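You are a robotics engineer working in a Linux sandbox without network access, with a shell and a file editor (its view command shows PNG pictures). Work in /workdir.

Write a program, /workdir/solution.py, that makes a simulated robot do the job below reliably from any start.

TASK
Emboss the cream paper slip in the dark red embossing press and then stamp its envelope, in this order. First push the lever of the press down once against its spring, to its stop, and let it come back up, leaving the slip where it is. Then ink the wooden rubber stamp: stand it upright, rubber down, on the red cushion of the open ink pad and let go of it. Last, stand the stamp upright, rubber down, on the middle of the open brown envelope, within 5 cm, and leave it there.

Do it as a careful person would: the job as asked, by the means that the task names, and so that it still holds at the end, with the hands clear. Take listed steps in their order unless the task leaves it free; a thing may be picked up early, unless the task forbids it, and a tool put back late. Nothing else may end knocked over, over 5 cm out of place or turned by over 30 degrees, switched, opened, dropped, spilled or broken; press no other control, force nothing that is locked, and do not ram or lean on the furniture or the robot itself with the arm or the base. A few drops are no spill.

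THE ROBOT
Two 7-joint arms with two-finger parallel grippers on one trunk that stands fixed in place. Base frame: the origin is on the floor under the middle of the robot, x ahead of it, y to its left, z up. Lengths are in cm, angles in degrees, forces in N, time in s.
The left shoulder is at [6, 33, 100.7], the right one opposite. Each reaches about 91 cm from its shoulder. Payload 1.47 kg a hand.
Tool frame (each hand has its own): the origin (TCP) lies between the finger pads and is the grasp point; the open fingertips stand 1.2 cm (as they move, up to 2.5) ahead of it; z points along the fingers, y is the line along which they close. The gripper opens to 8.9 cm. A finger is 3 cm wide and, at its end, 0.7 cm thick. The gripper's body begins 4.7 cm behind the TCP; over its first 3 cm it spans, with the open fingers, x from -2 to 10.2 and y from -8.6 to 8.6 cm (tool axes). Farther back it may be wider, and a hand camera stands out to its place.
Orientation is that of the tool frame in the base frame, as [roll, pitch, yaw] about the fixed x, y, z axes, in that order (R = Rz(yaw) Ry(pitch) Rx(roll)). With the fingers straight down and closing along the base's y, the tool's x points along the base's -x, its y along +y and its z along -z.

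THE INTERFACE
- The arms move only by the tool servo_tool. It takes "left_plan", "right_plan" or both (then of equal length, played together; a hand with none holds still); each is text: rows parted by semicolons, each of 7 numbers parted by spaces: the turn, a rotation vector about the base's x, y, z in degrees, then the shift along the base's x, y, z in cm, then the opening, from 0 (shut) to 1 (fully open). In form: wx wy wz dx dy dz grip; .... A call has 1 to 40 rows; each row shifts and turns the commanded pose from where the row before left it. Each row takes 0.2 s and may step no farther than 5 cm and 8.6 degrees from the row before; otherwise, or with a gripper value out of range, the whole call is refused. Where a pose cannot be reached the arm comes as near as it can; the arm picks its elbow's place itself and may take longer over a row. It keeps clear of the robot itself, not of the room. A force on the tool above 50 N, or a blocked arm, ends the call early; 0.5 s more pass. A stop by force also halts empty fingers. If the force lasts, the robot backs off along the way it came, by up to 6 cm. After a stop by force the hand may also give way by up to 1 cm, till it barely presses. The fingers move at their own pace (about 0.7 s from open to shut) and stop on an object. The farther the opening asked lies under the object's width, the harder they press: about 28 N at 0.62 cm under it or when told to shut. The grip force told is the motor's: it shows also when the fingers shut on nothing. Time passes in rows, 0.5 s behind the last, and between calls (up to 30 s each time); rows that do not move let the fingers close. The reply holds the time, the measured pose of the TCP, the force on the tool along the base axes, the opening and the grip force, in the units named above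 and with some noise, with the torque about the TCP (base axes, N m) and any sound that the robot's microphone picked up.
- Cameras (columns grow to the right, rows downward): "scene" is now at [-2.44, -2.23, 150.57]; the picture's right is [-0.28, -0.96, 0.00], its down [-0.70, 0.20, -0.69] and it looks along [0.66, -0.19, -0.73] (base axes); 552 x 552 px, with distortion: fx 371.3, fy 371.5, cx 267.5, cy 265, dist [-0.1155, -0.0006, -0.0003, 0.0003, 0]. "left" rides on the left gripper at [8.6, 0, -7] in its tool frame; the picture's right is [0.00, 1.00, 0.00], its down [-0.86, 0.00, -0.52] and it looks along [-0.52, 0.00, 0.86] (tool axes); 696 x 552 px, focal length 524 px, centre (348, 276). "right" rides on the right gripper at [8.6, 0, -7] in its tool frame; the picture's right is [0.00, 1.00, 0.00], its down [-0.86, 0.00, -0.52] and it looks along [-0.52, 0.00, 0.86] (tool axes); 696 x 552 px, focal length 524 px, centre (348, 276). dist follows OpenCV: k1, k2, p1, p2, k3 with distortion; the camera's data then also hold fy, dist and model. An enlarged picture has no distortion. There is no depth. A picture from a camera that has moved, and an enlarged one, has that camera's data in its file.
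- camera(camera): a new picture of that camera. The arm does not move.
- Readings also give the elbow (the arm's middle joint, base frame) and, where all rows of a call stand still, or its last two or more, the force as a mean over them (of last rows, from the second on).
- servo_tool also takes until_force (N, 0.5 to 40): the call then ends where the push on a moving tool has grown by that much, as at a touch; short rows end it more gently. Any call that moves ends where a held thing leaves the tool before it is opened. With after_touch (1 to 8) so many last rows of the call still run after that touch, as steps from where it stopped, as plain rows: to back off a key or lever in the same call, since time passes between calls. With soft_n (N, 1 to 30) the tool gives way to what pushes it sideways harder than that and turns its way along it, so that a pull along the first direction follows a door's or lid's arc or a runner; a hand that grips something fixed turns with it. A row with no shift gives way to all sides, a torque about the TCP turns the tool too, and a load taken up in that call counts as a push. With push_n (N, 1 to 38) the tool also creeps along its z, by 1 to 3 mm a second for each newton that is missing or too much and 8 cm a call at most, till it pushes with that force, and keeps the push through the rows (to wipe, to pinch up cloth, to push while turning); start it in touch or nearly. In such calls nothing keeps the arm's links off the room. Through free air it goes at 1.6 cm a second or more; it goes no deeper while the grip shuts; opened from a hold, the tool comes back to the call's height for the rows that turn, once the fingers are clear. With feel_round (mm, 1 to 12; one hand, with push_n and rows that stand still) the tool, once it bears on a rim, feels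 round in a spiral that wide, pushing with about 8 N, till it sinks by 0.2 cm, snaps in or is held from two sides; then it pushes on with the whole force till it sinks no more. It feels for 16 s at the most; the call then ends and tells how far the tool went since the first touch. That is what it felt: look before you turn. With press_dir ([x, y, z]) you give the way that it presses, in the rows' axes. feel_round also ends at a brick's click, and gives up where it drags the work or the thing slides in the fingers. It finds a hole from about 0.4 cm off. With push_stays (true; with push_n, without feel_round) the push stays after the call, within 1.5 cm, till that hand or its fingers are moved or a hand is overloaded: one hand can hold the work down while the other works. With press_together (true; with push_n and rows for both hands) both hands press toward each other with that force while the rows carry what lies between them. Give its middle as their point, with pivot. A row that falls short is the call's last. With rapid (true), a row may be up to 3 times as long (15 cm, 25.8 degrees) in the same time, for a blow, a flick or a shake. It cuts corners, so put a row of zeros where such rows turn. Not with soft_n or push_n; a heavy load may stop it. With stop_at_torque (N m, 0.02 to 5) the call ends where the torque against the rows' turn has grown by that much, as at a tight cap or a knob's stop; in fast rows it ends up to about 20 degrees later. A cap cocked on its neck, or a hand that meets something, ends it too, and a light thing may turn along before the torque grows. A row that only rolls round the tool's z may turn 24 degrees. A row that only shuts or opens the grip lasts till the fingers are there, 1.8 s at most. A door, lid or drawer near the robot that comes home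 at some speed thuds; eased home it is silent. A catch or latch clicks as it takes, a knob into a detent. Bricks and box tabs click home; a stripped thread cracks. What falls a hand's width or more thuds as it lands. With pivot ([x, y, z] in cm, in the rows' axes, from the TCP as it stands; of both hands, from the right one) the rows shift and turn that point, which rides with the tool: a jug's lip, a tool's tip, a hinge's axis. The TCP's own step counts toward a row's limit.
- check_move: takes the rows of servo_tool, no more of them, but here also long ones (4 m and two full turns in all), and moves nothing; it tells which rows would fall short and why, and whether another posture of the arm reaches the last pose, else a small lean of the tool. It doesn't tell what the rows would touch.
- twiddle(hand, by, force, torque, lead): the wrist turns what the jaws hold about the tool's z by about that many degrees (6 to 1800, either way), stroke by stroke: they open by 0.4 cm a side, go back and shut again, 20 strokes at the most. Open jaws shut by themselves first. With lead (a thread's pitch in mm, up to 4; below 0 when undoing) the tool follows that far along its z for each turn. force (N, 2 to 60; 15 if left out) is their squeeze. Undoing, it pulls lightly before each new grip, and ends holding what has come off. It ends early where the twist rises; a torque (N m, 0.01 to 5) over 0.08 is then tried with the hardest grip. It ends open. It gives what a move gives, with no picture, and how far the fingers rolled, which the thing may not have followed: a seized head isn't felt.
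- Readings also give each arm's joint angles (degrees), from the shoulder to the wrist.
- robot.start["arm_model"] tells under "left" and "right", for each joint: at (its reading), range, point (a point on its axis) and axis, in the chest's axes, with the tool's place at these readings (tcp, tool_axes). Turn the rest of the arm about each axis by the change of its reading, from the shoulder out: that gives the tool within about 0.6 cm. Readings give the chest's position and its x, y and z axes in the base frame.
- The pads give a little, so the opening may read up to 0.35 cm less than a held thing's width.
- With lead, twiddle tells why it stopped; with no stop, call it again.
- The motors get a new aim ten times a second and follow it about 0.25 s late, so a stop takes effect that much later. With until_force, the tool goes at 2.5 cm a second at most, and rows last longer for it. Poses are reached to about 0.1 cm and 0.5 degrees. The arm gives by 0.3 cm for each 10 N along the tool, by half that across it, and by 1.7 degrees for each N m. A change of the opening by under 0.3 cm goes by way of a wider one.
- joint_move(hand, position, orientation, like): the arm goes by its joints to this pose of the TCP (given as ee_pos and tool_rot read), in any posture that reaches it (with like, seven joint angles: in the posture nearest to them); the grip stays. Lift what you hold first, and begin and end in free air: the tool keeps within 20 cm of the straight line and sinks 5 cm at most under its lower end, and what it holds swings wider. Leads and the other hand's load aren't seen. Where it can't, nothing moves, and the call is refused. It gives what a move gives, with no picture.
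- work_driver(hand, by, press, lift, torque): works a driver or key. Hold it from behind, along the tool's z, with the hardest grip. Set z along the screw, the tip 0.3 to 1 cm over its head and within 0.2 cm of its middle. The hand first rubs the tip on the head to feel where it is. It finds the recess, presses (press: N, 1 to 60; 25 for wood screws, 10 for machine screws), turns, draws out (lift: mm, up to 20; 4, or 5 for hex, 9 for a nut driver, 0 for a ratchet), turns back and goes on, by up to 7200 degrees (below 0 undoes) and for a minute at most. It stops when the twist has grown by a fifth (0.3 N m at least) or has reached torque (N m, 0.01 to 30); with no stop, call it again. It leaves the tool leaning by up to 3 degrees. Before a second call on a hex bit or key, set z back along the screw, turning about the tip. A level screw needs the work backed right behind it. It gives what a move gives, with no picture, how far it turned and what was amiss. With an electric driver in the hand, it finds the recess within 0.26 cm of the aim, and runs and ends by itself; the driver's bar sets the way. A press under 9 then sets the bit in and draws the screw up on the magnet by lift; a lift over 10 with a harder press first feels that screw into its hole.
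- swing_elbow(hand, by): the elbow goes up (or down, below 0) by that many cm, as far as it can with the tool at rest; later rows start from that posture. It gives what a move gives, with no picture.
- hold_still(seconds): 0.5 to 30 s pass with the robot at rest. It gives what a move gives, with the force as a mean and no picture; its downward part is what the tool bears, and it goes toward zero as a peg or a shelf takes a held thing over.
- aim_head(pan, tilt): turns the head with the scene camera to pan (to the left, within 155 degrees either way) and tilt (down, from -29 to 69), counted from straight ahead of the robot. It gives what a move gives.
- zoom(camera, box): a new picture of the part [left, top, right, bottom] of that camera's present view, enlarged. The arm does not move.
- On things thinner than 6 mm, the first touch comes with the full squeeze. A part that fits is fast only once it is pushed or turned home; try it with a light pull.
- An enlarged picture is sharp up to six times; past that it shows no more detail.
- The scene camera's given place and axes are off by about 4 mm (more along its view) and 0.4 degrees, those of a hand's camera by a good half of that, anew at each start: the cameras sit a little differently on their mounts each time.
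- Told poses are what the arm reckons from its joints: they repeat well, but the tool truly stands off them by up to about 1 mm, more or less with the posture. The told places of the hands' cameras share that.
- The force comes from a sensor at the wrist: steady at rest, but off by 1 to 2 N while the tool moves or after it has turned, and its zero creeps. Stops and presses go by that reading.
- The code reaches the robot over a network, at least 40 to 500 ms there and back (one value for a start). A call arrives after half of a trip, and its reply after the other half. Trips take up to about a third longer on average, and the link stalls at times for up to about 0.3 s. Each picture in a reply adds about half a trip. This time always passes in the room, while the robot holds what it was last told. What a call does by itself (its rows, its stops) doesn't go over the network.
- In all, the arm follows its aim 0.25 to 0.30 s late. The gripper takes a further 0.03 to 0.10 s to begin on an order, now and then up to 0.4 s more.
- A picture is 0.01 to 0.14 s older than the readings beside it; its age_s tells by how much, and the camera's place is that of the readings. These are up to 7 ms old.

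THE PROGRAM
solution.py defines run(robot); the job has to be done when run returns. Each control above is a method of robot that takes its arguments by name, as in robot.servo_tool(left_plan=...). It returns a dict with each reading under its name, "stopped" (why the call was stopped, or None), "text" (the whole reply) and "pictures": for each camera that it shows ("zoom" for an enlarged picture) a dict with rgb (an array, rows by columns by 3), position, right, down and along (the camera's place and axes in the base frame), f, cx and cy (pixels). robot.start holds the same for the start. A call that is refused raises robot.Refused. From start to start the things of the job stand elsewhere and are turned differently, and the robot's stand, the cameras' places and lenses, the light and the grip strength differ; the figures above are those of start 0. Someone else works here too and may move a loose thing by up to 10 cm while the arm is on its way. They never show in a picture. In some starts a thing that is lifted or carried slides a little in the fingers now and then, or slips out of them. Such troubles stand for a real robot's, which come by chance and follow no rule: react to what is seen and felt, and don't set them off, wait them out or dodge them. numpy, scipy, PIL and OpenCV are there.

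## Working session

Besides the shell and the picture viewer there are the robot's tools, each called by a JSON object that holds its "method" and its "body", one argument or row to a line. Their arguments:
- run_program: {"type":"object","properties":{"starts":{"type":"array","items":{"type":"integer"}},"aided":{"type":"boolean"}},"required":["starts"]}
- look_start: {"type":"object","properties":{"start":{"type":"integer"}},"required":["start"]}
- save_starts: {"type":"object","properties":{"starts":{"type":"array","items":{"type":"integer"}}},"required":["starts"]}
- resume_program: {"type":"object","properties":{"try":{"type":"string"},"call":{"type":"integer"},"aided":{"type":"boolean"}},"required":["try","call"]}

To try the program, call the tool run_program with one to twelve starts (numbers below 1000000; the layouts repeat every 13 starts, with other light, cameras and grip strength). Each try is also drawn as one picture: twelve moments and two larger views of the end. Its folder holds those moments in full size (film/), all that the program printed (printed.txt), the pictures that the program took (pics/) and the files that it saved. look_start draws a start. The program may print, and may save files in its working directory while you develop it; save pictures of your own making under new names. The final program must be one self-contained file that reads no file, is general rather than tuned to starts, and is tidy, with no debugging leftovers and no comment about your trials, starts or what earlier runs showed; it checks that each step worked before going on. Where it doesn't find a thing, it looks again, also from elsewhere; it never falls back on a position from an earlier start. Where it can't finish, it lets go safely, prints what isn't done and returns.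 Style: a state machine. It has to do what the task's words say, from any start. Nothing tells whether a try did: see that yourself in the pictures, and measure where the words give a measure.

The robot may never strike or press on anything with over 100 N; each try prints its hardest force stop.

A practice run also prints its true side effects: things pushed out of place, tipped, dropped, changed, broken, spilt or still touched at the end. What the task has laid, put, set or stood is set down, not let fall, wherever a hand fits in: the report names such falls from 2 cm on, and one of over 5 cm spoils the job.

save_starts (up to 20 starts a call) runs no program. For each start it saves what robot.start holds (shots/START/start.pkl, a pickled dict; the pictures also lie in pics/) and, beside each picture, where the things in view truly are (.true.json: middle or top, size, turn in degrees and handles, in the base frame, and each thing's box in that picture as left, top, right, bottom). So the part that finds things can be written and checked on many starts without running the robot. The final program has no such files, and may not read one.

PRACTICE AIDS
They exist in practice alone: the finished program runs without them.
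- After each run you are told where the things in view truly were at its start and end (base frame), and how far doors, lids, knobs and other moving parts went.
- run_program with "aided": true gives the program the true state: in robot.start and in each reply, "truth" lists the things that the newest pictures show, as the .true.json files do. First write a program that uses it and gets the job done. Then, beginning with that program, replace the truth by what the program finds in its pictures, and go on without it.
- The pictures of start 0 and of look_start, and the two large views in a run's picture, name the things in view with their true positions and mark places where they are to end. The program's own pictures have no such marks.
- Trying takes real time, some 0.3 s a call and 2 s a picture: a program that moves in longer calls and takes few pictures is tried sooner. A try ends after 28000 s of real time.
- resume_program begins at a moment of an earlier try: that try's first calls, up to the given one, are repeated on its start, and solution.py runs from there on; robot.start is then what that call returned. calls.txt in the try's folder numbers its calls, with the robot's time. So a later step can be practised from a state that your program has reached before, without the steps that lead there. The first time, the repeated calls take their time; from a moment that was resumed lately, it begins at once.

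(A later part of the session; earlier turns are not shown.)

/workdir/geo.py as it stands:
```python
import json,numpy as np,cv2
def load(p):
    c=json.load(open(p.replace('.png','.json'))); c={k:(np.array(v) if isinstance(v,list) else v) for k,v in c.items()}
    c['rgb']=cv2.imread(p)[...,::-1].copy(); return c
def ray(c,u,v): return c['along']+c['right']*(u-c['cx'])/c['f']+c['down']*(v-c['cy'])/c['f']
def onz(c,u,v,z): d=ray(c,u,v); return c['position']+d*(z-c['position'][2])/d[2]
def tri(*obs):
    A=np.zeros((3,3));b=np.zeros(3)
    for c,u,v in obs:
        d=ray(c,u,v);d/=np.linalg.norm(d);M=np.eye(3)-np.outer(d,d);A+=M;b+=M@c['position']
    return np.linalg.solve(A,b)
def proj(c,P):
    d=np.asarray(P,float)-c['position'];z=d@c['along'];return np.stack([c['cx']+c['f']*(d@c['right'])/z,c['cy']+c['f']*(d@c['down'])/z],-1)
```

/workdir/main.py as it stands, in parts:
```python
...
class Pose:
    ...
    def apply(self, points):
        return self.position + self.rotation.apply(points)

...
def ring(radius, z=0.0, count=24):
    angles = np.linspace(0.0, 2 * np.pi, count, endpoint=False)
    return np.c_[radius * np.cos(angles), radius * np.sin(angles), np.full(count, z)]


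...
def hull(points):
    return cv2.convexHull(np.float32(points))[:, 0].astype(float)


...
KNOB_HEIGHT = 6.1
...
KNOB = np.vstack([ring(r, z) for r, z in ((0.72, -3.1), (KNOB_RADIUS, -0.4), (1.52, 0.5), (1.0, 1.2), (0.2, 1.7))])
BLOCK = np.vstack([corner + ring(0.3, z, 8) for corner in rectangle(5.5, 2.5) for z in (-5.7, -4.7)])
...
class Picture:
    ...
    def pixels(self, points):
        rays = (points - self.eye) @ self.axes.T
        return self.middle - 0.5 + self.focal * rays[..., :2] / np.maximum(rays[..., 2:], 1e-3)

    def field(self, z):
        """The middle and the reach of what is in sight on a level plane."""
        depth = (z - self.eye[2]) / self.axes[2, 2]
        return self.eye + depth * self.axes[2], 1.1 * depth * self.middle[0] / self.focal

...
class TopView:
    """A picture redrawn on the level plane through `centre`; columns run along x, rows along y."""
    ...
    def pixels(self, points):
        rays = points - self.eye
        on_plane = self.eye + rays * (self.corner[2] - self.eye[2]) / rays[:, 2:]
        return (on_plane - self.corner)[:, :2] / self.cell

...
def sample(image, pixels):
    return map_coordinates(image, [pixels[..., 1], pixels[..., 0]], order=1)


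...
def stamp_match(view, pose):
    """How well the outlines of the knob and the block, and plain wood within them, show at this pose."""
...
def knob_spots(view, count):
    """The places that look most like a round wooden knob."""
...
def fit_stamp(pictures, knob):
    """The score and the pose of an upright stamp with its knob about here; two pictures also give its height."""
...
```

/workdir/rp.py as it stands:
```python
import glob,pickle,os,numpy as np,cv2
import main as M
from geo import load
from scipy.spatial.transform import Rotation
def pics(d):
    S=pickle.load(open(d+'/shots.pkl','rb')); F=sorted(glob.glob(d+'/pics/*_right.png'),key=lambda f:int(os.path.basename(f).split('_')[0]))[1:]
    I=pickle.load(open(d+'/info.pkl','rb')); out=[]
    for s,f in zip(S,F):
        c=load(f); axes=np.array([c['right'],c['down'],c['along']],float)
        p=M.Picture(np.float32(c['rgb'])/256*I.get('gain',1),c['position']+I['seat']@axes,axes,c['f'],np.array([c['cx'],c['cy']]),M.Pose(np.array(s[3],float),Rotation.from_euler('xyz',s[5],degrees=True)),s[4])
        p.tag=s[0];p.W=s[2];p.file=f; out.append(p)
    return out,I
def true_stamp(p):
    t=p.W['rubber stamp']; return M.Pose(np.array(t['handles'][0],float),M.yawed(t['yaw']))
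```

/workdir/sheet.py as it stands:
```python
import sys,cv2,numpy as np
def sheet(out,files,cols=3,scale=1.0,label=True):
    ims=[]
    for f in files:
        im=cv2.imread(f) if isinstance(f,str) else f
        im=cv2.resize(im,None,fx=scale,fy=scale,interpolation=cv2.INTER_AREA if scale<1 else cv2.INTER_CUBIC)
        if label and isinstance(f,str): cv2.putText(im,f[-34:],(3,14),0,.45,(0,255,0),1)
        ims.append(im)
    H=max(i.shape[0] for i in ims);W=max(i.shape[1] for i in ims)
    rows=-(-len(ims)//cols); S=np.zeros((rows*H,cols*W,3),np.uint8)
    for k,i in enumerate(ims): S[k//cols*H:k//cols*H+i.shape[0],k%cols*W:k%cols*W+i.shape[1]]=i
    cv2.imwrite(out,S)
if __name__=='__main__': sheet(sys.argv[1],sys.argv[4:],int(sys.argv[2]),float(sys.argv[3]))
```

{"method": "run_program", "body": {
  "starts": [0,1,7,3,10,4],
  "aided": true
}}

```text
start 0: the program ran to its end; ended at 261 s after 190 calls; force stops 0; side effects: stamp tipped; rubber stamp was let fall 2 cm into its place; picture: runs/011_start0/film.png
truly, at the start (base frame, cm): embosser lever middle [64.9, -10.0, 84.6], turned to -24.0 degrees (shut -24.0, open 1.0); rubber stamp middle [70.8, -34.0, 78.9], turned 14.0 degrees; ink pad middle [84.0, -4.0, 75.6], turned 180.0 degrees; open kraft envelope middle [83.8, -34.0, 75.0], turned 180.0 degrees; lentil doughnut middle [64.0, 6.4, 76.7]; steel bowl middle [66.5, 8.3, 76.6], turned 180.0 degrees; chutney cup middle [66.9, 11.3, 77.1], turned 180.0 degrees; cream paper scrap middle [64.2, -10.0, 76.2], turned 180.0 degrees; size double zero fine brush middle [66.8, 2.0, 75.2], turned -173.0 degrees; lentil doughnut middle [69.1, 6.6, 76.6]; size seven round brush middle [68.3, 1.3, 75.3], turned 8.0 degrees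; card embosser middle [65.0, -10.0, 77.5], turned -90.0 degrees; magenta pencil middle [74.0, 6.7, 78.0], turned 7.0 degrees; right tape on the garden painting middle [55.2, -29.6, 75.0], turned -91.0 degrees; bottom tape on the garden painting middle [61.7, -21.5, 75.1], turned 178.0 degrees; right tape on the yellow painting middle [55.4, -44.6, 75.0], turned -90.0 degrees
truly, at the end (base frame, cm): embosser lever middle [64.9, -10.0, 84.6], turned to -24.0 degrees (shut -24.0, open 1.0); rubber stamp middle [79.9, -24.1, 76.6], turned 3.0 degrees; ink pad middle [84.1, -4.0, 75.6], turned 180.0 degrees; open kraft envelope middle [83.9, -34.0, 75.0], turned 180.0 degrees; right tape on the yellow painting middle [55.4, -44.6, 75.0], turned -90.0 degrees; top tape on the garden painting middle [59.0, -37.8, 75.1], turned 179.0 degrees; right tape on the garden painting middle [55.2, -29.6, 75.0], turned -91.0 degrees; yellow painting middle [60.8, -44.2, 75.0], turned 180.0 degrees; garden painting middle [60.7, -29.7, 75.0], turned 180.0 degrees; top tape on the yellow painting middle [60.7, -48.9, 75.1], turned -179.0 degrees; size six round brush middle [62.3, -49.5, 75.4], turned -177.0 degrees; left tape on the yellow painting middle [66.2, -44.5, 75.0], turned -90.0 degrees; left tape on the garden painting middle [66.2, -30.3, 75.0], turned -90.0 degrees
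truly, parts that move: embosser lever turns from -24 (shut) to 1 (open) degrees: -24 at the start, -24 to -0.3 on the way, -24 at the end; ink pad lid turns from 0 (shut) to 180 (open) degrees: 180 at the start, 180 to 180 on the way, 180 at the end
  FAULT [('drop', 'i', 0.25), ('drop', 'e', 0.5)]
The slip is embossed and the lever is back up.
  plan swing 15 -15 lean 36 gaps 12.5 3.8 3.7 err [-0.  -0.1  0.3] glass [0.6 0. ]
  dropped -> [74.4, -27.7, 79.0] 0 0.0
CARRY: a move ended early: the held thing has left the tool
  plan swing 9 -10 lean 36 gaps 6.9 4.1 3.6 err [-0.  -0.1  0.2] glass [0.6 0. ]
The stamp stands on the ink cushion.
  plan swing 0 0 lean 36 gaps 3.9 3.3 5.0 err [-0.1 -0.1  0.5] glass [0.9 0. ]
  dropped -> [79.9, -24.1, 76.6] 89 0.0
CARRY: a move ended early: the held thing has left the tool
FIND_STAMP: no upright stamp is in sight
FIND_STAMP: no upright stamp is in sight
FIND_STAMP: no upright stamp is in sight
FIND_STAMP: no upright stamp is in sight
FIND_STAMP: no upright stamp is in sight
FIND_STAMP: no upright stamp is in sight
FIND_STAMP: no upright stamp is in sight
FIND_STAMP: no upright stamp is in sight
Not done: standing the stamp on the envelope.

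start 1: the program ran to its end; ended at 215 s after 147 calls; force stops 0; side effects: stamp tipped; rubber stamp was let fall 3 cm into its place; picture: runs/011_start1/film.png
truly, at the start (base frame, cm): embosser lever middle [64.9, -10.0, 84.6], turned to -24.0 degrees (shut -24.0, open 1.0); rubber stamp middle [77.0, -21.1, 78.9], turned -157.0 degrees; ink pad middle [84.0, -4.0, 75.6], turned 180.0 degrees; open kraft envelope middle [83.8, -34.0, 75.0], turned 180.0 degrees; right tape on the garden painting middle [55.2, -29.6, 75.0], turned -91.0 degrees; lentil doughnut middle [64.0, 6.4, 76.7]; garden painting middle [60.7, -29.7, 75.0], turned 180.0 degrees; top tape on the garden painting middle [59.0, -37.8, 75.1], turned 179.0 degrees; right tape on the yellow painting middle [55.4, -44.6, 75.0], turned -90.0 degrees; chutney cup middle [66.9, 11.3, 77.1], turned 180.0 degrees; bottom tape on the garden painting middle [61.7, -21.5, 75.1], turned 178.0 degrees; steel bowl middle [66.5, 8.3, 76.6], turned 180.0 degrees
truly, at the end (base frame, cm): embosser lever middle [64.9, -10.0, 84.6], turned to -24.0 degrees (shut -24.0, open 1.0); rubber stamp middle [81.3, -9.8, 77.1], turned -175.0 degrees; ink pad middle [84.2, -3.5, 75.7], turned 176.0 degrees; open kraft envelope middle [83.8, -34.0, 75.0], turned 180.0 degrees; cream paper scrap middle [64.2, -10.0, 76.2], turned 180.0 degrees; card embosser middle [65.0, -10.0, 77.5], turned -90.0 degrees; magenta pencil middle [74.0, 6.7, 78.0], turned 7.0 degrees; striped paper straw middle [90.5, -25.5, 85.2], turned -180.0 degrees; size seven round brush middle [68.3, 1.3, 75.3], turned 8.0 degrees; size double zero fine brush middle [66.8, 2.0, 75.2], turned -173.0 degrees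; lentil doughnut middle [69.1, 6.6, 76.6]; lentil doughnut middle [64.0, 6.4, 76.7]; bottom tape on the garden painting middle [61.7, -21.5, 75.1], turned 178.0 degrees; ink pad lid middle [83.7, -10.7, 75.2], turned to 180.0 degrees (shut 0.0, open 180.0); flared glass middle [90.3, -24.1, 82.4], turned 180.0 degrees; steel bowl middle [66.5, 8.3, 76.6], turned 180.0 degrees
truly, parts that move: embosser lever turns from -24 (shut) to 1 (open) degrees: -24 at the start, -24 to -0.2 on the way, -24 at the end; ink pad lid turns from 0 (shut) to 180 (open) degrees: 180 at the start, 180 to 180 on the way, 180 at the end
  FAULT [('drop', 'i', 0.45)]
The slip is embossed and the lever is back up.
  plan swing 15 -15 lean 36 gaps 4.3 4.0 3.7 err [-0.   0.2  0.1] glass [0.9 0.3]
  dropped -> [81.3, -9.8, 77.1] 84 0.0
CARRY: a move ended early: the held thing has left the tool
FIND_STAMP: no upright stamp is in sight
FIND_STAMP: no upright stamp is in sight
FIND_STAMP: no upright stamp is in sight
FIND_STAMP: no upright stamp is in sight
FIND_STAMP: no upright stamp is in sight
FIND_STAMP: no upright stamp is in sight
FIND_STAMP: no upright stamp is in sight
FIND_STAMP: no upright stamp is in sight
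FIND_STAMP: no upright stamp is in sight
Not done: standing the stamp on the ink cushion, standing the stamp on the envelope.

start 7: the program ran to its end; ended at 194 s after 117 calls; force stops 0; side effects: none; picture: runs/011_start7/film.png
truly, at the start (base frame, cm): embosser lever middle [64.9, -10.0, 84.6], turned to -24.0 degrees (shut -24.0, open 1.0); rubber stamp middle [75.9, -23.4, 78.9], turned -178.0 degrees; ink pad middle [84.0, -4.0, 75.6], turned 180.0 degrees; open kraft envelope middle [83.8, -34.0, 75.0], turned 180.0 degrees; lentil doughnut middle [64.0, 6.4, 76.7]; chutney cup middle [66.9, 11.3, 77.1], turned 180.0 degrees; right tape on the garden painting middle [55.2, -29.6, 75.0], turned -91.0 degrees; steel bowl middle [66.5, 8.3, 76.6], turned 180.0 degrees
truly, at the end (base frame, cm): embosser lever middle [64.9, -10.0, 84.6], turned to -24.0 degrees (shut -24.0, open 1.0); rubber stamp middle [81.9, -34.2, 79.0], turned 166.0 degrees; ink pad middle [84.2, -3.9, 75.6], turned 179.0 degrees; open kraft envelope middle [83.9, -34.0, 75.0], turned 180.0 degrees; cream paper scrap middle [64.2, -10.0, 76.2], turned 180.0 degrees; card embosser middle [65.0, -10.0, 77.5], turned -90.0 degrees; magenta pencil middle [74.0, 6.7, 78.0], turned 7.0 degrees; size seven round brush middle [68.3, 1.3, 75.3], turned 8.0 degrees; striped paper straw middle [90.5, -25.5, 85.2], turned -180.0 degrees; size double zero fine brush middle [66.8, 2.0, 75.2], turned -173.0 degrees; lentil doughnut middle [69.1, 6.6, 76.6]; lentil doughnut middle [64.0, 6.4, 76.7]; bottom tape on the garden painting middle [61.7, -21.5, 75.1], turned 178.0 degrees; ink pad lid middle [84.1, -11.1, 75.3], turned to 180.0 degrees (shut 0.0,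 open 180.0); flared glass middle [90.3, -24.1, 82.4], turned 180.0 degrees; steel bowl middle [66.5, 8.3, 76.6], turned 180.0 degrees
truly, parts that move: embosser lever turns from -24 (shut) to 1 (open) degrees: -24 at the start, -24 to -0.2 on the way, -24 at the end; ink pad lid turns from 0 (shut) to 180 (open) degrees: 180 at the start, 180 to 180 on the way, 180 at the end
  FAULT [('drop', 'i', 0.7)]
The slip is embossed and the lever is back up.
  plan swing 5 -5 lean 36 gaps 5.4 4.2 3.6 err [ 0.1 -0.3  0.3] glass [ 1.2 -0.3]
  dropped -> [82.3, -12.9, 79.1] 2 0.0
CARRY: a move ended early: the held thing has left the tool
  plan swing 0 0 lean 36 gaps 3.3 3.7 3.7 err [ 0.2 -0.2  0.4] glass [ 1.2 -0.3]
The stamp stands on the ink cushion.
  plan swing 0 0 lean 34 gaps 4.8 4.2 4.8 err [ 0.3 -0.2  0.4] glass [ 1.2 -0.3]
The stamp stands on the envelope.

start 3: the program ran to its end; ended at 236 s after 167 calls; force stops 0; side effects: none; picture: runs/011_start3/film.png
truly, at the start (base frame, cm): embosser lever middle [64.9, -10.0, 84.6], turned to -24.0 degrees (shut -24.0, open 1.0); rubber stamp middle [72.0, -27.1, 78.9], turned 85.0 degrees; ink pad middle [84.0, -4.0, 75.6], turned 180.0 degrees; open kraft envelope middle [83.8, -34.0, 75.0], turned 180.0 degrees
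truly, at the end (base frame, cm): embosser lever middle [64.9, -10.0, 84.6], turned to -24.0 degrees (shut -24.0, open 1.0); rubber stamp middle [81.5, -33.9, 79.0], turned 118.0 degrees; ink pad middle [84.1, -4.2, 75.6], turned 179.0 degrees; open kraft envelope middle [83.8, -34.0, 75.0], turned 180.0 degrees; cream paper scrap middle [64.2, -10.0, 76.2], turned 180.0 degrees; card embosser middle [65.0, -10.0, 77.5], turned -90.0 degrees; magenta pencil middle [74.0, 6.7, 78.0], turned 7.0 degrees; size seven round brush middle [68.3, 1.3, 75.3], turned 8.0 degrees; striped paper straw middle [90.5, -25.5, 85.2], turned -180.0 degrees; size double zero fine brush middle [66.8, 2.0, 75.2], turned -173.0 degrees; lentil doughnut middle [69.1, 6.6, 76.6]; lentil doughnut middle [64.0, 6.4, 76.7]; bottom tape on the garden painting middle [61.7, -21.5, 75.1], turned 178.0 degrees; ink pad lid middle [84.0, -11.5, 75.3], turned to 180.0 degrees (shut 0.0, open 180.0); steel bowl middle [66.5, 8.3, 76.6], turned 180.0 degrees; flared glass middle [90.3, -24.1, 82.4], turned 180.0 degrees
truly, parts that move: embosser lever turns from -24 (shut) to 1 (open) degrees: -24 at the start, -24 to -0.2 on the way, -24 at the end; ink pad lid turns from 0 (shut) to 180 (open) degrees: 180 at the start, 180 to 180 on the way, 180 at the end
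  FAULT [('stamp', 'i', (3, 4)), ('dest', 'i', (0, -3)), ('dest', 'e', (-4, 4))]
The slip is embossed and the lever is back up.
  plan swing -35 20 lean 34 gaps 6.8 3.6 6.0 err [-0.2 -0.   0.2] glass [0.3 0. ]
GRASP: the stamp is not where it was
  plan swing -35 20 lean 38 gaps 6.6 3.8 4.8 err [-0.2  0.   0.2] glass [0.6 0. ]
CARRY: the ink cushion is not where it was
  plan swing -25 15 lean 36 gaps 6.8 3.7 4.8 err [-0.2  0.1  0.4] glass [0.6 0. ]
The stamp stands on the ink cushion.
  plan swing 0 0 lean 36 gaps 3.8 3.1 4.8 err [-0.1 -0.   0.3] glass [0.6 0. ]
CARRY: the envelope is not where it was
  plan swing 0 0 lean 36 gaps 3.8 3.1 4.8 err [-0.1 -0.   0.4] glass [0.6 0. ]
The stamp stands on the envelope.

start 10: the program ran to its end; ended at 234 s after 182 calls; force stops 0; side effects: stamp tipped; stamp was dropped, not set down; rubber stamp was let fall 5 cm into its place; picture: runs/011_start10/film.png
truly, at the start (base frame, cm): embosser lever middle [64.9, -10.0, 84.6], turned to -24.0 degrees (shut -24.0, open 1.0); rubber stamp middle [79.2, -21.5, 78.9], turned 116.0 degrees; ink pad middle [84.0, -4.0, 75.6], turned 180.0 degrees; open kraft envelope middle [83.8, -34.0, 75.0], turned 180.0 degrees; lentil doughnut middle [64.0, 6.4, 76.7]; right tape on the garden painting middle [55.2, -29.6, 75.0], turned -91.0 degrees
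truly, at the end (base frame, cm): embosser lever middle [64.9, -10.0, 84.6], turned to -24.0 degrees (shut -24.0, open 1.0); rubber stamp middle [81.1, -13.5, 77.0], turned 165.0 degrees; ink pad middle [84.0, -4.0, 75.7], turned 180.0 degrees; open kraft envelope middle [83.8, -34.0, 75.0], turned 180.0 degrees; lentil doughnut middle [64.0, 6.4, 76.7]; chutney cup middle [66.9, 11.3, 77.1], turned 180.0 degrees; magenta pencil middle [74.0, 6.7, 78.0], turned 7.0 degrees; lentil doughnut middle [69.1, 6.6, 76.6]; steel bowl middle [66.5, 8.3, 76.6], turned 180.0 degrees; size double zero fine brush middle [66.8, 2.0, 75.2], turned -173.0 degrees; size seven round brush middle [68.3, 1.3, 75.3], turned 8.0 degrees; cream paper scrap middle [64.2, -10.0, 76.2], turned 180.0 degrees; right tape on the unfinished painting middle [76.4, 11.3, 75.0], turned -90.0 degrees; card embosser middle [65.0, -10.0, 77.5], turned -90.0 degrees; unfinished bouquet painting middle [81.9, 10.9, 75.0], turned 179.0 degrees; top tape on the unfinished painting middle [82.1, 2.7, 75.1], turned 180.0 degrees
truly, parts that move: embosser lever turns from -24 (shut) to 1 (open) degrees: -24 at the start, -24 to -0.2 on the way, -24 at the end; ink pad lid turns from 0 (shut) to 180 (open) degrees: 180 at the start, 180 to 180 on the way, 180 at the end
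  FAULT [('drop', 'e', 0.15)]
The slip is embossed and the lever is back up.
  plan swing -20 20 lean 38 gaps 2.4 4.2 4.8 err [-0.   0.   0.2] glass [0.6 0. ]
The stamp stands on the ink cushion.
  plan swing 0 0 lean 36 gaps 3.9 3.7 4.4 err [0.  0.1 0.3] glass [-0.  0.]
  dropped -> [81.1, -13.5, 77.0] 88 0.0
CARRY: a move ended early: the held thing has left the tool
  plan swing 9 0 lean 40 gaps -1.5 11.5 4.9 err [-17.9   7.    5.2] glass [0.3 0. ]
GRASP: the stamp is not where it was
  plan swing 9 0 lean 40 gaps -1.5 11.5 5.1 err [-17.9   7.    5.2] glass [0.6 0. ]
GRASP: the stamp is not where it was
FIND_STAMP: no upright stamp is in sight
FIND_STAMP: no upright stamp is in sight
FIND_STAMP: no upright stamp is in sight
FIND_STAMP: no upright stamp is in sight
FIND_STAMP: no upright stamp is in sight
FIND_STAMP: no upright stamp is in sight
FIND_STAMP: no upright stamp is in sight
Not done: standing the stamp on the envelope.

start 4: the program ran to its end; ended at 343 s after 180 calls; force stops 0; side effects: none; picture: runs/011_start4/film.png
truly, at the start (base frame, cm): embosser lever middle [64.9, -10.0, 84.6], turned to -24.0 degrees (shut -24.0, open 1.0); rubber stamp middle [70.6, -30.8, 78.9], turned 52.0 degrees; ink pad middle [84.0, -4.0, 75.6], turned -180.0 degrees; open kraft envelope middle [83.9, -34.0, 75.0], turned 180.0 degrees; right tape on the yellow painting middle [55.4, -44.5, 75.0], turned -90.0 degrees; right tape on the garden painting middle [55.3, -29.6, 75.0], turned -90.0 degrees; top tape on the garden painting middle [59.1, -37.8, 75.1], turned 179.0 degrees; yellow painting middle [60.8, -44.2, 75.0], turned 180.0 degrees; garden painting middle [60.7, -29.7, 75.0], turned 180.0 degrees; top tape on the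 yellow painting middle [60.7, -48.9, 75.1], turned -179.0 degrees; size six round brush middle [62.3, -49.5, 75.4], turned -177.0 degrees; bottom tape on the garden painting middle [61.7, -21.5, 75.1], turned 178.0 degrees; left tape on the garden painting middle [66.2, -30.3, 75.0], turned -90.0 degrees; left tape on the yellow painting middle [66.2, -44.5, 75.0], turned -90.0 degrees; lentil doughnut middle [64.0, 6.4, 76.7]; chutney cup middle [66.9, 11.4, 77.1], turned 180.0 degrees
truly, at the end (base frame, cm): embosser lever middle [64.9, -10.0, 84.6], turned to -24.0 degrees (shut -24.0, open 1.0); rubber stamp middle [81.6, -33.9, 79.0], turned 18.0 degrees; ink pad middle [84.0, -4.0, 75.6], turned -180.0 degrees; open kraft envelope middle [83.8, -34.1, 75.0], turned -180.0 degrees; cream paper scrap middle [64.2, -10.0, 76.2], turned 180.0 degrees; card embosser middle [65.0, -10.0, 77.5], turned -90.0 degrees; magenta pencil middle [74.0, 6.7, 78.0], turned 7.0 degrees; size seven round brush middle [68.3, 1.3, 75.3], turned 8.0 degrees; striped paper straw middle [90.5, -25.5, 85.2], turned -180.0 degrees; size double zero fine brush middle [66.8, 2.0, 75.2], turned -173.0 degrees; lentil doughnut middle [69.1, 6.6, 76.6]; lentil doughnut middle [64.0, 6.4, 76.7]; bottom tape on the garden painting middle [61.7, -21.5, 75.1], turned 178.0 degrees; ink pad lid middle [84.0, -11.2, 75.3], turned to 180.0 degrees (shut 0.0, open 180.0); flared glass middle [90.3, -24.0, 82.4], turned 180.0 degrees; steel bowl middle [66.5, 8.3, 76.6], turned 180.0 degrees
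truly, parts that move: embosser lever turns from -24 (shut) to 1 (open) degrees: -24 at the start, -24 to -0.2 on the way, -24 at the end; ink pad lid turns from 0 (shut) to 180 (open) degrees: 180 at the start, 180 to 180 on the way, 180 at the end
  FAULT [('dest', 'i', (-6, -5)), ('stamp', 'e', (-1.5, 0)), ('drop', 'e', 0.9)]
PUSH_LEVER: the lever's stop was not felt
The slip is embossed and the lever is back up.
  plan swing 35 -20 lean 34 gaps 9.6 3.0 4.6 err [-0.   0.1  0.1] glass [-1.2  0.2]
CARRY: the ink cushion is not where it was
  plan swing 25 -15 lean 36 gaps 8.6 2.4 3.7 err [-0.   0.1  0.2] glass [-1.2  0.2]
The stamp stands on the ink cushion.
  plan swing 0 0 lean 36 gaps 4.0 4.1 4.0 err [-0.   0.1  0.4] glass [-1.2  0.2]
GRASP: the stamp is not where it was
  plan swing 0 0 lean 36 gaps 4.0 3.8 4.0 err [-0.1  0.   0.4] glass [-1.5  0.2]
  dropped -> [78.1, -29.4, 79.0] 0 0.0
CARRY: a move ended early: the held thing has left the tool
  plan swing -5 0 lean 36 gaps 2.7 4.2 4.1 err [-0.   0.   0.1] glass [-1.5  0.2]
The stamp stands on the envelope.
```

```bash
cd /workdir && grep  'push_lever\|^recover' runs/011_start4/log.txt | head -14 | cut -c1-420; echo; for d in runs/009_* runs/011_*; do grep '^push_lever' $d/log.txt | sed -n 1,3p | sed -E 's/^push_lever ([0-9.]+) (\[[^]]*\]) (\[[^]]*\]).* lev ([-0-9.]+) .*/\2 \3 \4/' | tr '\n' '|'; echo; done
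```

```text
push_lever 29.6 [60.24, -9.89, 93.78] [5.6, 0.4, 9.1] 0.0 [70.6, -30.8, 81.1] 52.0 0 lev -24.0 [14 25 12 89 -5 66 26] []
push_lever 35.4 [57.32, -9.96, 84.86] [0.7, 0.1, 1.0] 0.0 [70.6, -30.8, 81.1] 52.0 0 lev -0.4 [ 14  25  11 104  -6  51  28] [('heard', 'thud'), ('stopped in row 24 (right hand)', "the force on the tool changed by as much as was asked; the commanded pose now lies on the row's line, as far along as th")]
push_lever 37.3 [57.32, -9.96, 84.81] [-6.9, -3.8, 15.3] 0.0 [70.6, -30.8, 81.1] 52.0 0 lev -0.2 [ 14  26  11 104  -6  52  28] []
push_lever 42.5 [60.23, -9.88, 93.81] [0.2, 0.0, -0.8] 0.0 [70.6, -30.8, 81.1] 52.0 0 lev -24.0 [14 25 11 90 -5 66 26] []
push_lever 44.0 [60.21, -9.87, 97.7] [0.3, 0.2, -0.3] 0.0 [70.6, -30.8, 81.1] 52.0 0 lev -24.0 [14 24 11 85 -4 72 26] []
push_lever 67.9 [60.29, -9.96, 93.85] [0.2, 0.3, -0.2] 0.0 [70.6, -30.8, 81.1] 52.0 0 lev -24.0 [26 24 -3 90  1 66 22] []
push_lever 74.0 [57.33, -9.95, 84.87] [0.6, -0.3, 1.5] 0.0 [70.6, -30.8, 81.1] 52.0 0 lev -0.4 [ 26  25  -2 104   1  51  23] [('heard', 'thud'), ('stopped in row 24 (right hand)', "the force on the tool changed by as much as was asked; the commanded pose now lies on the row's line, as far along as th")]
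push_lever 75.9 [57.33, -9.95, 84.82] [-6.5, -3.7, 15.7] 0.0 [70.6, -30.8, 81.1] 52.0 0 lev -0.2 [ 26  25  -2 104   1  51  23] []
push_lever 81.0 [60.28, -9.98, 93.78] [-0.6, -0.7, -0.3] 0.0 [70.6, -30.8, 81.1] 52.0 0 lev -24.0 [25 24 -2 89  1 66 22] []
push_lever 82.5 [60.29, -9.96, 97.71] [0.2, -0.2, 0.1] 0.0 [70.6, -30.8, 81.1] 52.0 0 lev -24.0 [25 23 -2 84  1 72 22] []
# push_lever cpu 0.0
recover 136.7 [70.46, -30.76, 84.05] [0.0, -0.5, -0.5] 3.1 [70.4, -30.8, 84.4] 52.0 13 lev -24.0 [  4  30  -5 106  57  27 -85] []
recover 140.6 [70.48, -30.73, 81.34] [0.0, 0.4, -0.3] 3.02 [70.4, -30.8, 81.6] 52.0 12 lev -24.0 [  3  33  -3 106  61  25 -89] [('stopped in row 14 (right hand)', "the force on the tool changed by as much as was asked; the commanded pose now lies on the row's line, as far along as th")]
recover 142.1 [70.48, -30.73, 81.34] [0.0, 0.2, 0.0] 6.08 [71.7, -30.5, 81.1] 50.0 1 lev -24.0 [  3  33  -3 106  61  25 -89] []

[60.36, -9.95, 93.71] [0.4, 0.3, 0.8] -24.0|[57.46, -10.0, 84.99] [0.2, -0.7, 1.4] -0.4|[57.55, -9.92, 84.96] [-5.5, -2.2, 14.2] -0.2|
[60.34, -10.02, 93.58] [-0.5, 0.2, 0.6] -24.0|[57.46, -10.04, 84.9] [0.1, -0.2, 1.4] -0.4|[57.46, -10.04, 84.86] [-6.3, -3.2, 13.6] -0.3|
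[60.41, -15.17, 93.84] [1.3, 1.9, -1.8] -24.0|[57.52, -15.14, 85.01] [0.6, 0.0, 1.5] -0.4|[57.59, -15.09, 84.96] [-5.8, -2.3, 14.9] -0.2|
[60.44, -10.15, 93.63] [0.2, 0.0, -0.3] -24.0|[57.54, -10.12, 84.92] [0.2, -0.1, 1.6] -0.4|[57.58, -10.1, 84.87] [-6.4, -3.5, 15.2] -0.2|
[60.4, -10.01, 93.54] [-0.2, -2.3, -1.3] -24.0|[57.45, -10.02, 84.96] [-0.3, -0.5, 1.5] -0.4|[57.47, -10.0, 84.92] [-6.7, -3.8, 15.1] -0.2|
[60.26, -15.06, 93.54] [0.8, 0.1, 0.0] -24.0|[57.38, -15.05, 84.92] [0.1, 0.2, 1.5] -0.4|[57.38, -15.04, 84.87] [-7.3, -2.9, 15.6] -0.2|
[60.28, -9.98, 93.62] [0.1, 0.2, -0.2] -24.0|[57.38, -9.96, 84.98] [0.9, -0.3, 1.2] -0.4|[57.47, -9.94, 84.92] [-5.2, -3.1, 15.0] -0.2|
[60.28, -10.09, 93.57] [-0.8, 4.3, -0.4] -24.0|[57.36, -10.14, 84.94] [0.5, 0.4, 1.5] -0.4|[57.4, -10.07, 84.88] [-5.4, -2.7, 14.7] -0.2|
[60.37, -15.07, 93.53] [2.3, 2.1, -1.3] -24.0|[57.48, -15.08, 84.84] [0.0, -0.4, 1.6] -0.4|[57.52, -15.06, 84.79] [-4.4, -2.0, 14.7] -0.2|
[60.25, -5.06, 93.71] [-0.7, -4.1, -3.1] -24.0|[57.35, -5.05, 84.92] [0.1, -0.4, 1.4] -0.4|[57.35, -5.04, 84.88] [-6.5, -4.2, 14.9] -0.3|
[60.34, -10.04, 93.55] [-1.4, 0.0, 1.9] -24.0|[57.39, -10.02, 84.97] [-0.1, -0.5, 1.5] -0.4|[57.45, -10.01, 84.91] [-5.8, -3.4, 14.9] -0.2|
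[60.38, -9.99, 93.73] [0.1, 1.0, 0.4] -24.0|[57.44, -10.0, 85.03] [0.0, -0.4, 1.6] -0.4|[57.44, -9.98, 84.97] [-7.1, -3.8, 15.9] -0.2|
[60.29, -10.14, 93.98] [-0.3, -0.5, 0.1] -24.0|[57.31, -10.13, 84.9] [0.5, -0.2, 1.2] -0.4|[57.32, -10.12, 84.85] [-5.6, -3.1, 13.7] -0.3|
[60.24, -9.83, 93.97] [0.0, -0.6, -0.4] -24.0|[57.26, -9.84, 84.96] [0.2, 0.0, 1.7] -0.4|[57.31, -9.82, 84.91] [-3.3, -1.3, 14.2] -0.2|
[60.25, -9.97, 93.91] [0.6, -1.0, 0.2] -24.0|[57.28, -9.98, 84.95] [0.0, 0.1, 1.4] -0.4|[57.29, -9.97, 84.91] [-6.5, -3.1, 15.8] -0.2|
[60.19, -10.02, 94.08] [0.0, -0.5, 0.1] -24.0|[57.2, -10.04, 84.96] [0.3, -0.4, 1.1] -0.4|[57.22, -10.02, 84.88] [-6.6, -3.9, 15.8] -0.2|
[60.24, -9.89, 93.78] [5.6, 0.4, 9.1] -24.0|[57.32, -9.96, 84.86] [0.7, 0.1, 1.0] -0.4|[57.32, -9.96, 84.81] [-6.9, -3.8, 15.3] -0.2|
[60.35, -10.11, 93.92] [-0.5, 1.3, 0.7] -24.0|[57.42, -10.11, 84.96] [0.1, -0.1, 1.3] -0.4|[57.43, -10.12, 84.89] [-6.8, -3.5, 15.5] -0.2|
```

```bash
cd /workdir && cat > t10.py <<'EOF'
from rp import *
from main import *
from sheet import sheet
import sys
def best(pictures,knob_heights):
    spots=[]
    for picture in pictures:
        z = knob_heights[0]
        view = TopView(picture, *picture.field(z), 0.08)
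        for spot, z in product(knob_spots(view, 2), knob_heights):
            knob = picture.eye + (spot - picture.eye) * (z - picture.eye[2]) / (spot[2] - picture.eye[2])
            if all(np.linalg.norm(knob - other) > 0.4 for other in spots): spots.append(knob)
    return max((fit_stamp(pictures, knob) for knob in spots), key=lambda fit: fit[0])
ims=[]
for d in ('runs/011_start10','runs/011_start0','runs/011_start1'):
    P,I=pics(d); S=[p for p in P if p.tag=='survey' and p.W['rubber stamp']['tilt']>45]
    for i in range(0,12,3):
        s,pose=best(S[i:i+3],I['table']+KNOB_HEIGHT+np.array([0,1.15]))
        vs=[TopView(p,pose.position,8,.08) for p in S[i:i+3]]
        print(d,i,'%.2f'%s,pose.position.round(1),[round(float(stamp_match(v,pose)),2) for v in vs if sample(v.seen, v.pixels(pose.position + ring(1.0))).mean() > 0.9])
        if i==0 or s>.45:
            p=S[i+1]; im=np.ascontiguousarray(np.uint8(np.clip(p.rgb[...,::-1],0,1)*255))
            for part in (KNOB,BLOCK): cv2.polylines(im,[np.int32(hull(p.pixels(pose.apply(part))))],True,(0,255,0),1)
            ims.append(im)
sheet('v/a.png',ims,3,.8)
EOF
python3 t10.py
```

```text
runs/011_start10 0 0.52 [62.6 -8.6 82.2] [0.52]
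runs/011_start10 3 0.52 [62.6 -8.6 82.2] [0.52]
runs/011_start10 6 0.33 [ 62.4 -11.2  83. ] [0.26, 0.39]
runs/011_start10 9 0.43 [ 66.3 -11.4  82.2] [0.42]
runs/011_start0 0 0.32 [ 90.2 -57.3  82.3] [0.32]
runs/011_start0 3 0.35 [ 90.3 -64.9  82.3] []
runs/011_start0 6 0.27 [66.  -8.7 82. ] [0.03, 0.4, 0.36]
runs/011_start0 9 0.33 [ 65.2 -11.6  82.3] [0.34, 0.35, 0.28]
runs/011_start1 0 0.38 [ 61.8 -11.1  81. ] [0.42, 0.34]
runs/011_start1 3 0.43 [80.  -9.2 81.1] [0.42]
runs/011_start1 6 0.24 [60.9 -8.3 82. ] [0.14, 0.27]
runs/011_start1 9 0.34 [ 65.3 -11.2  82.3] [0.32, 0.38]
```

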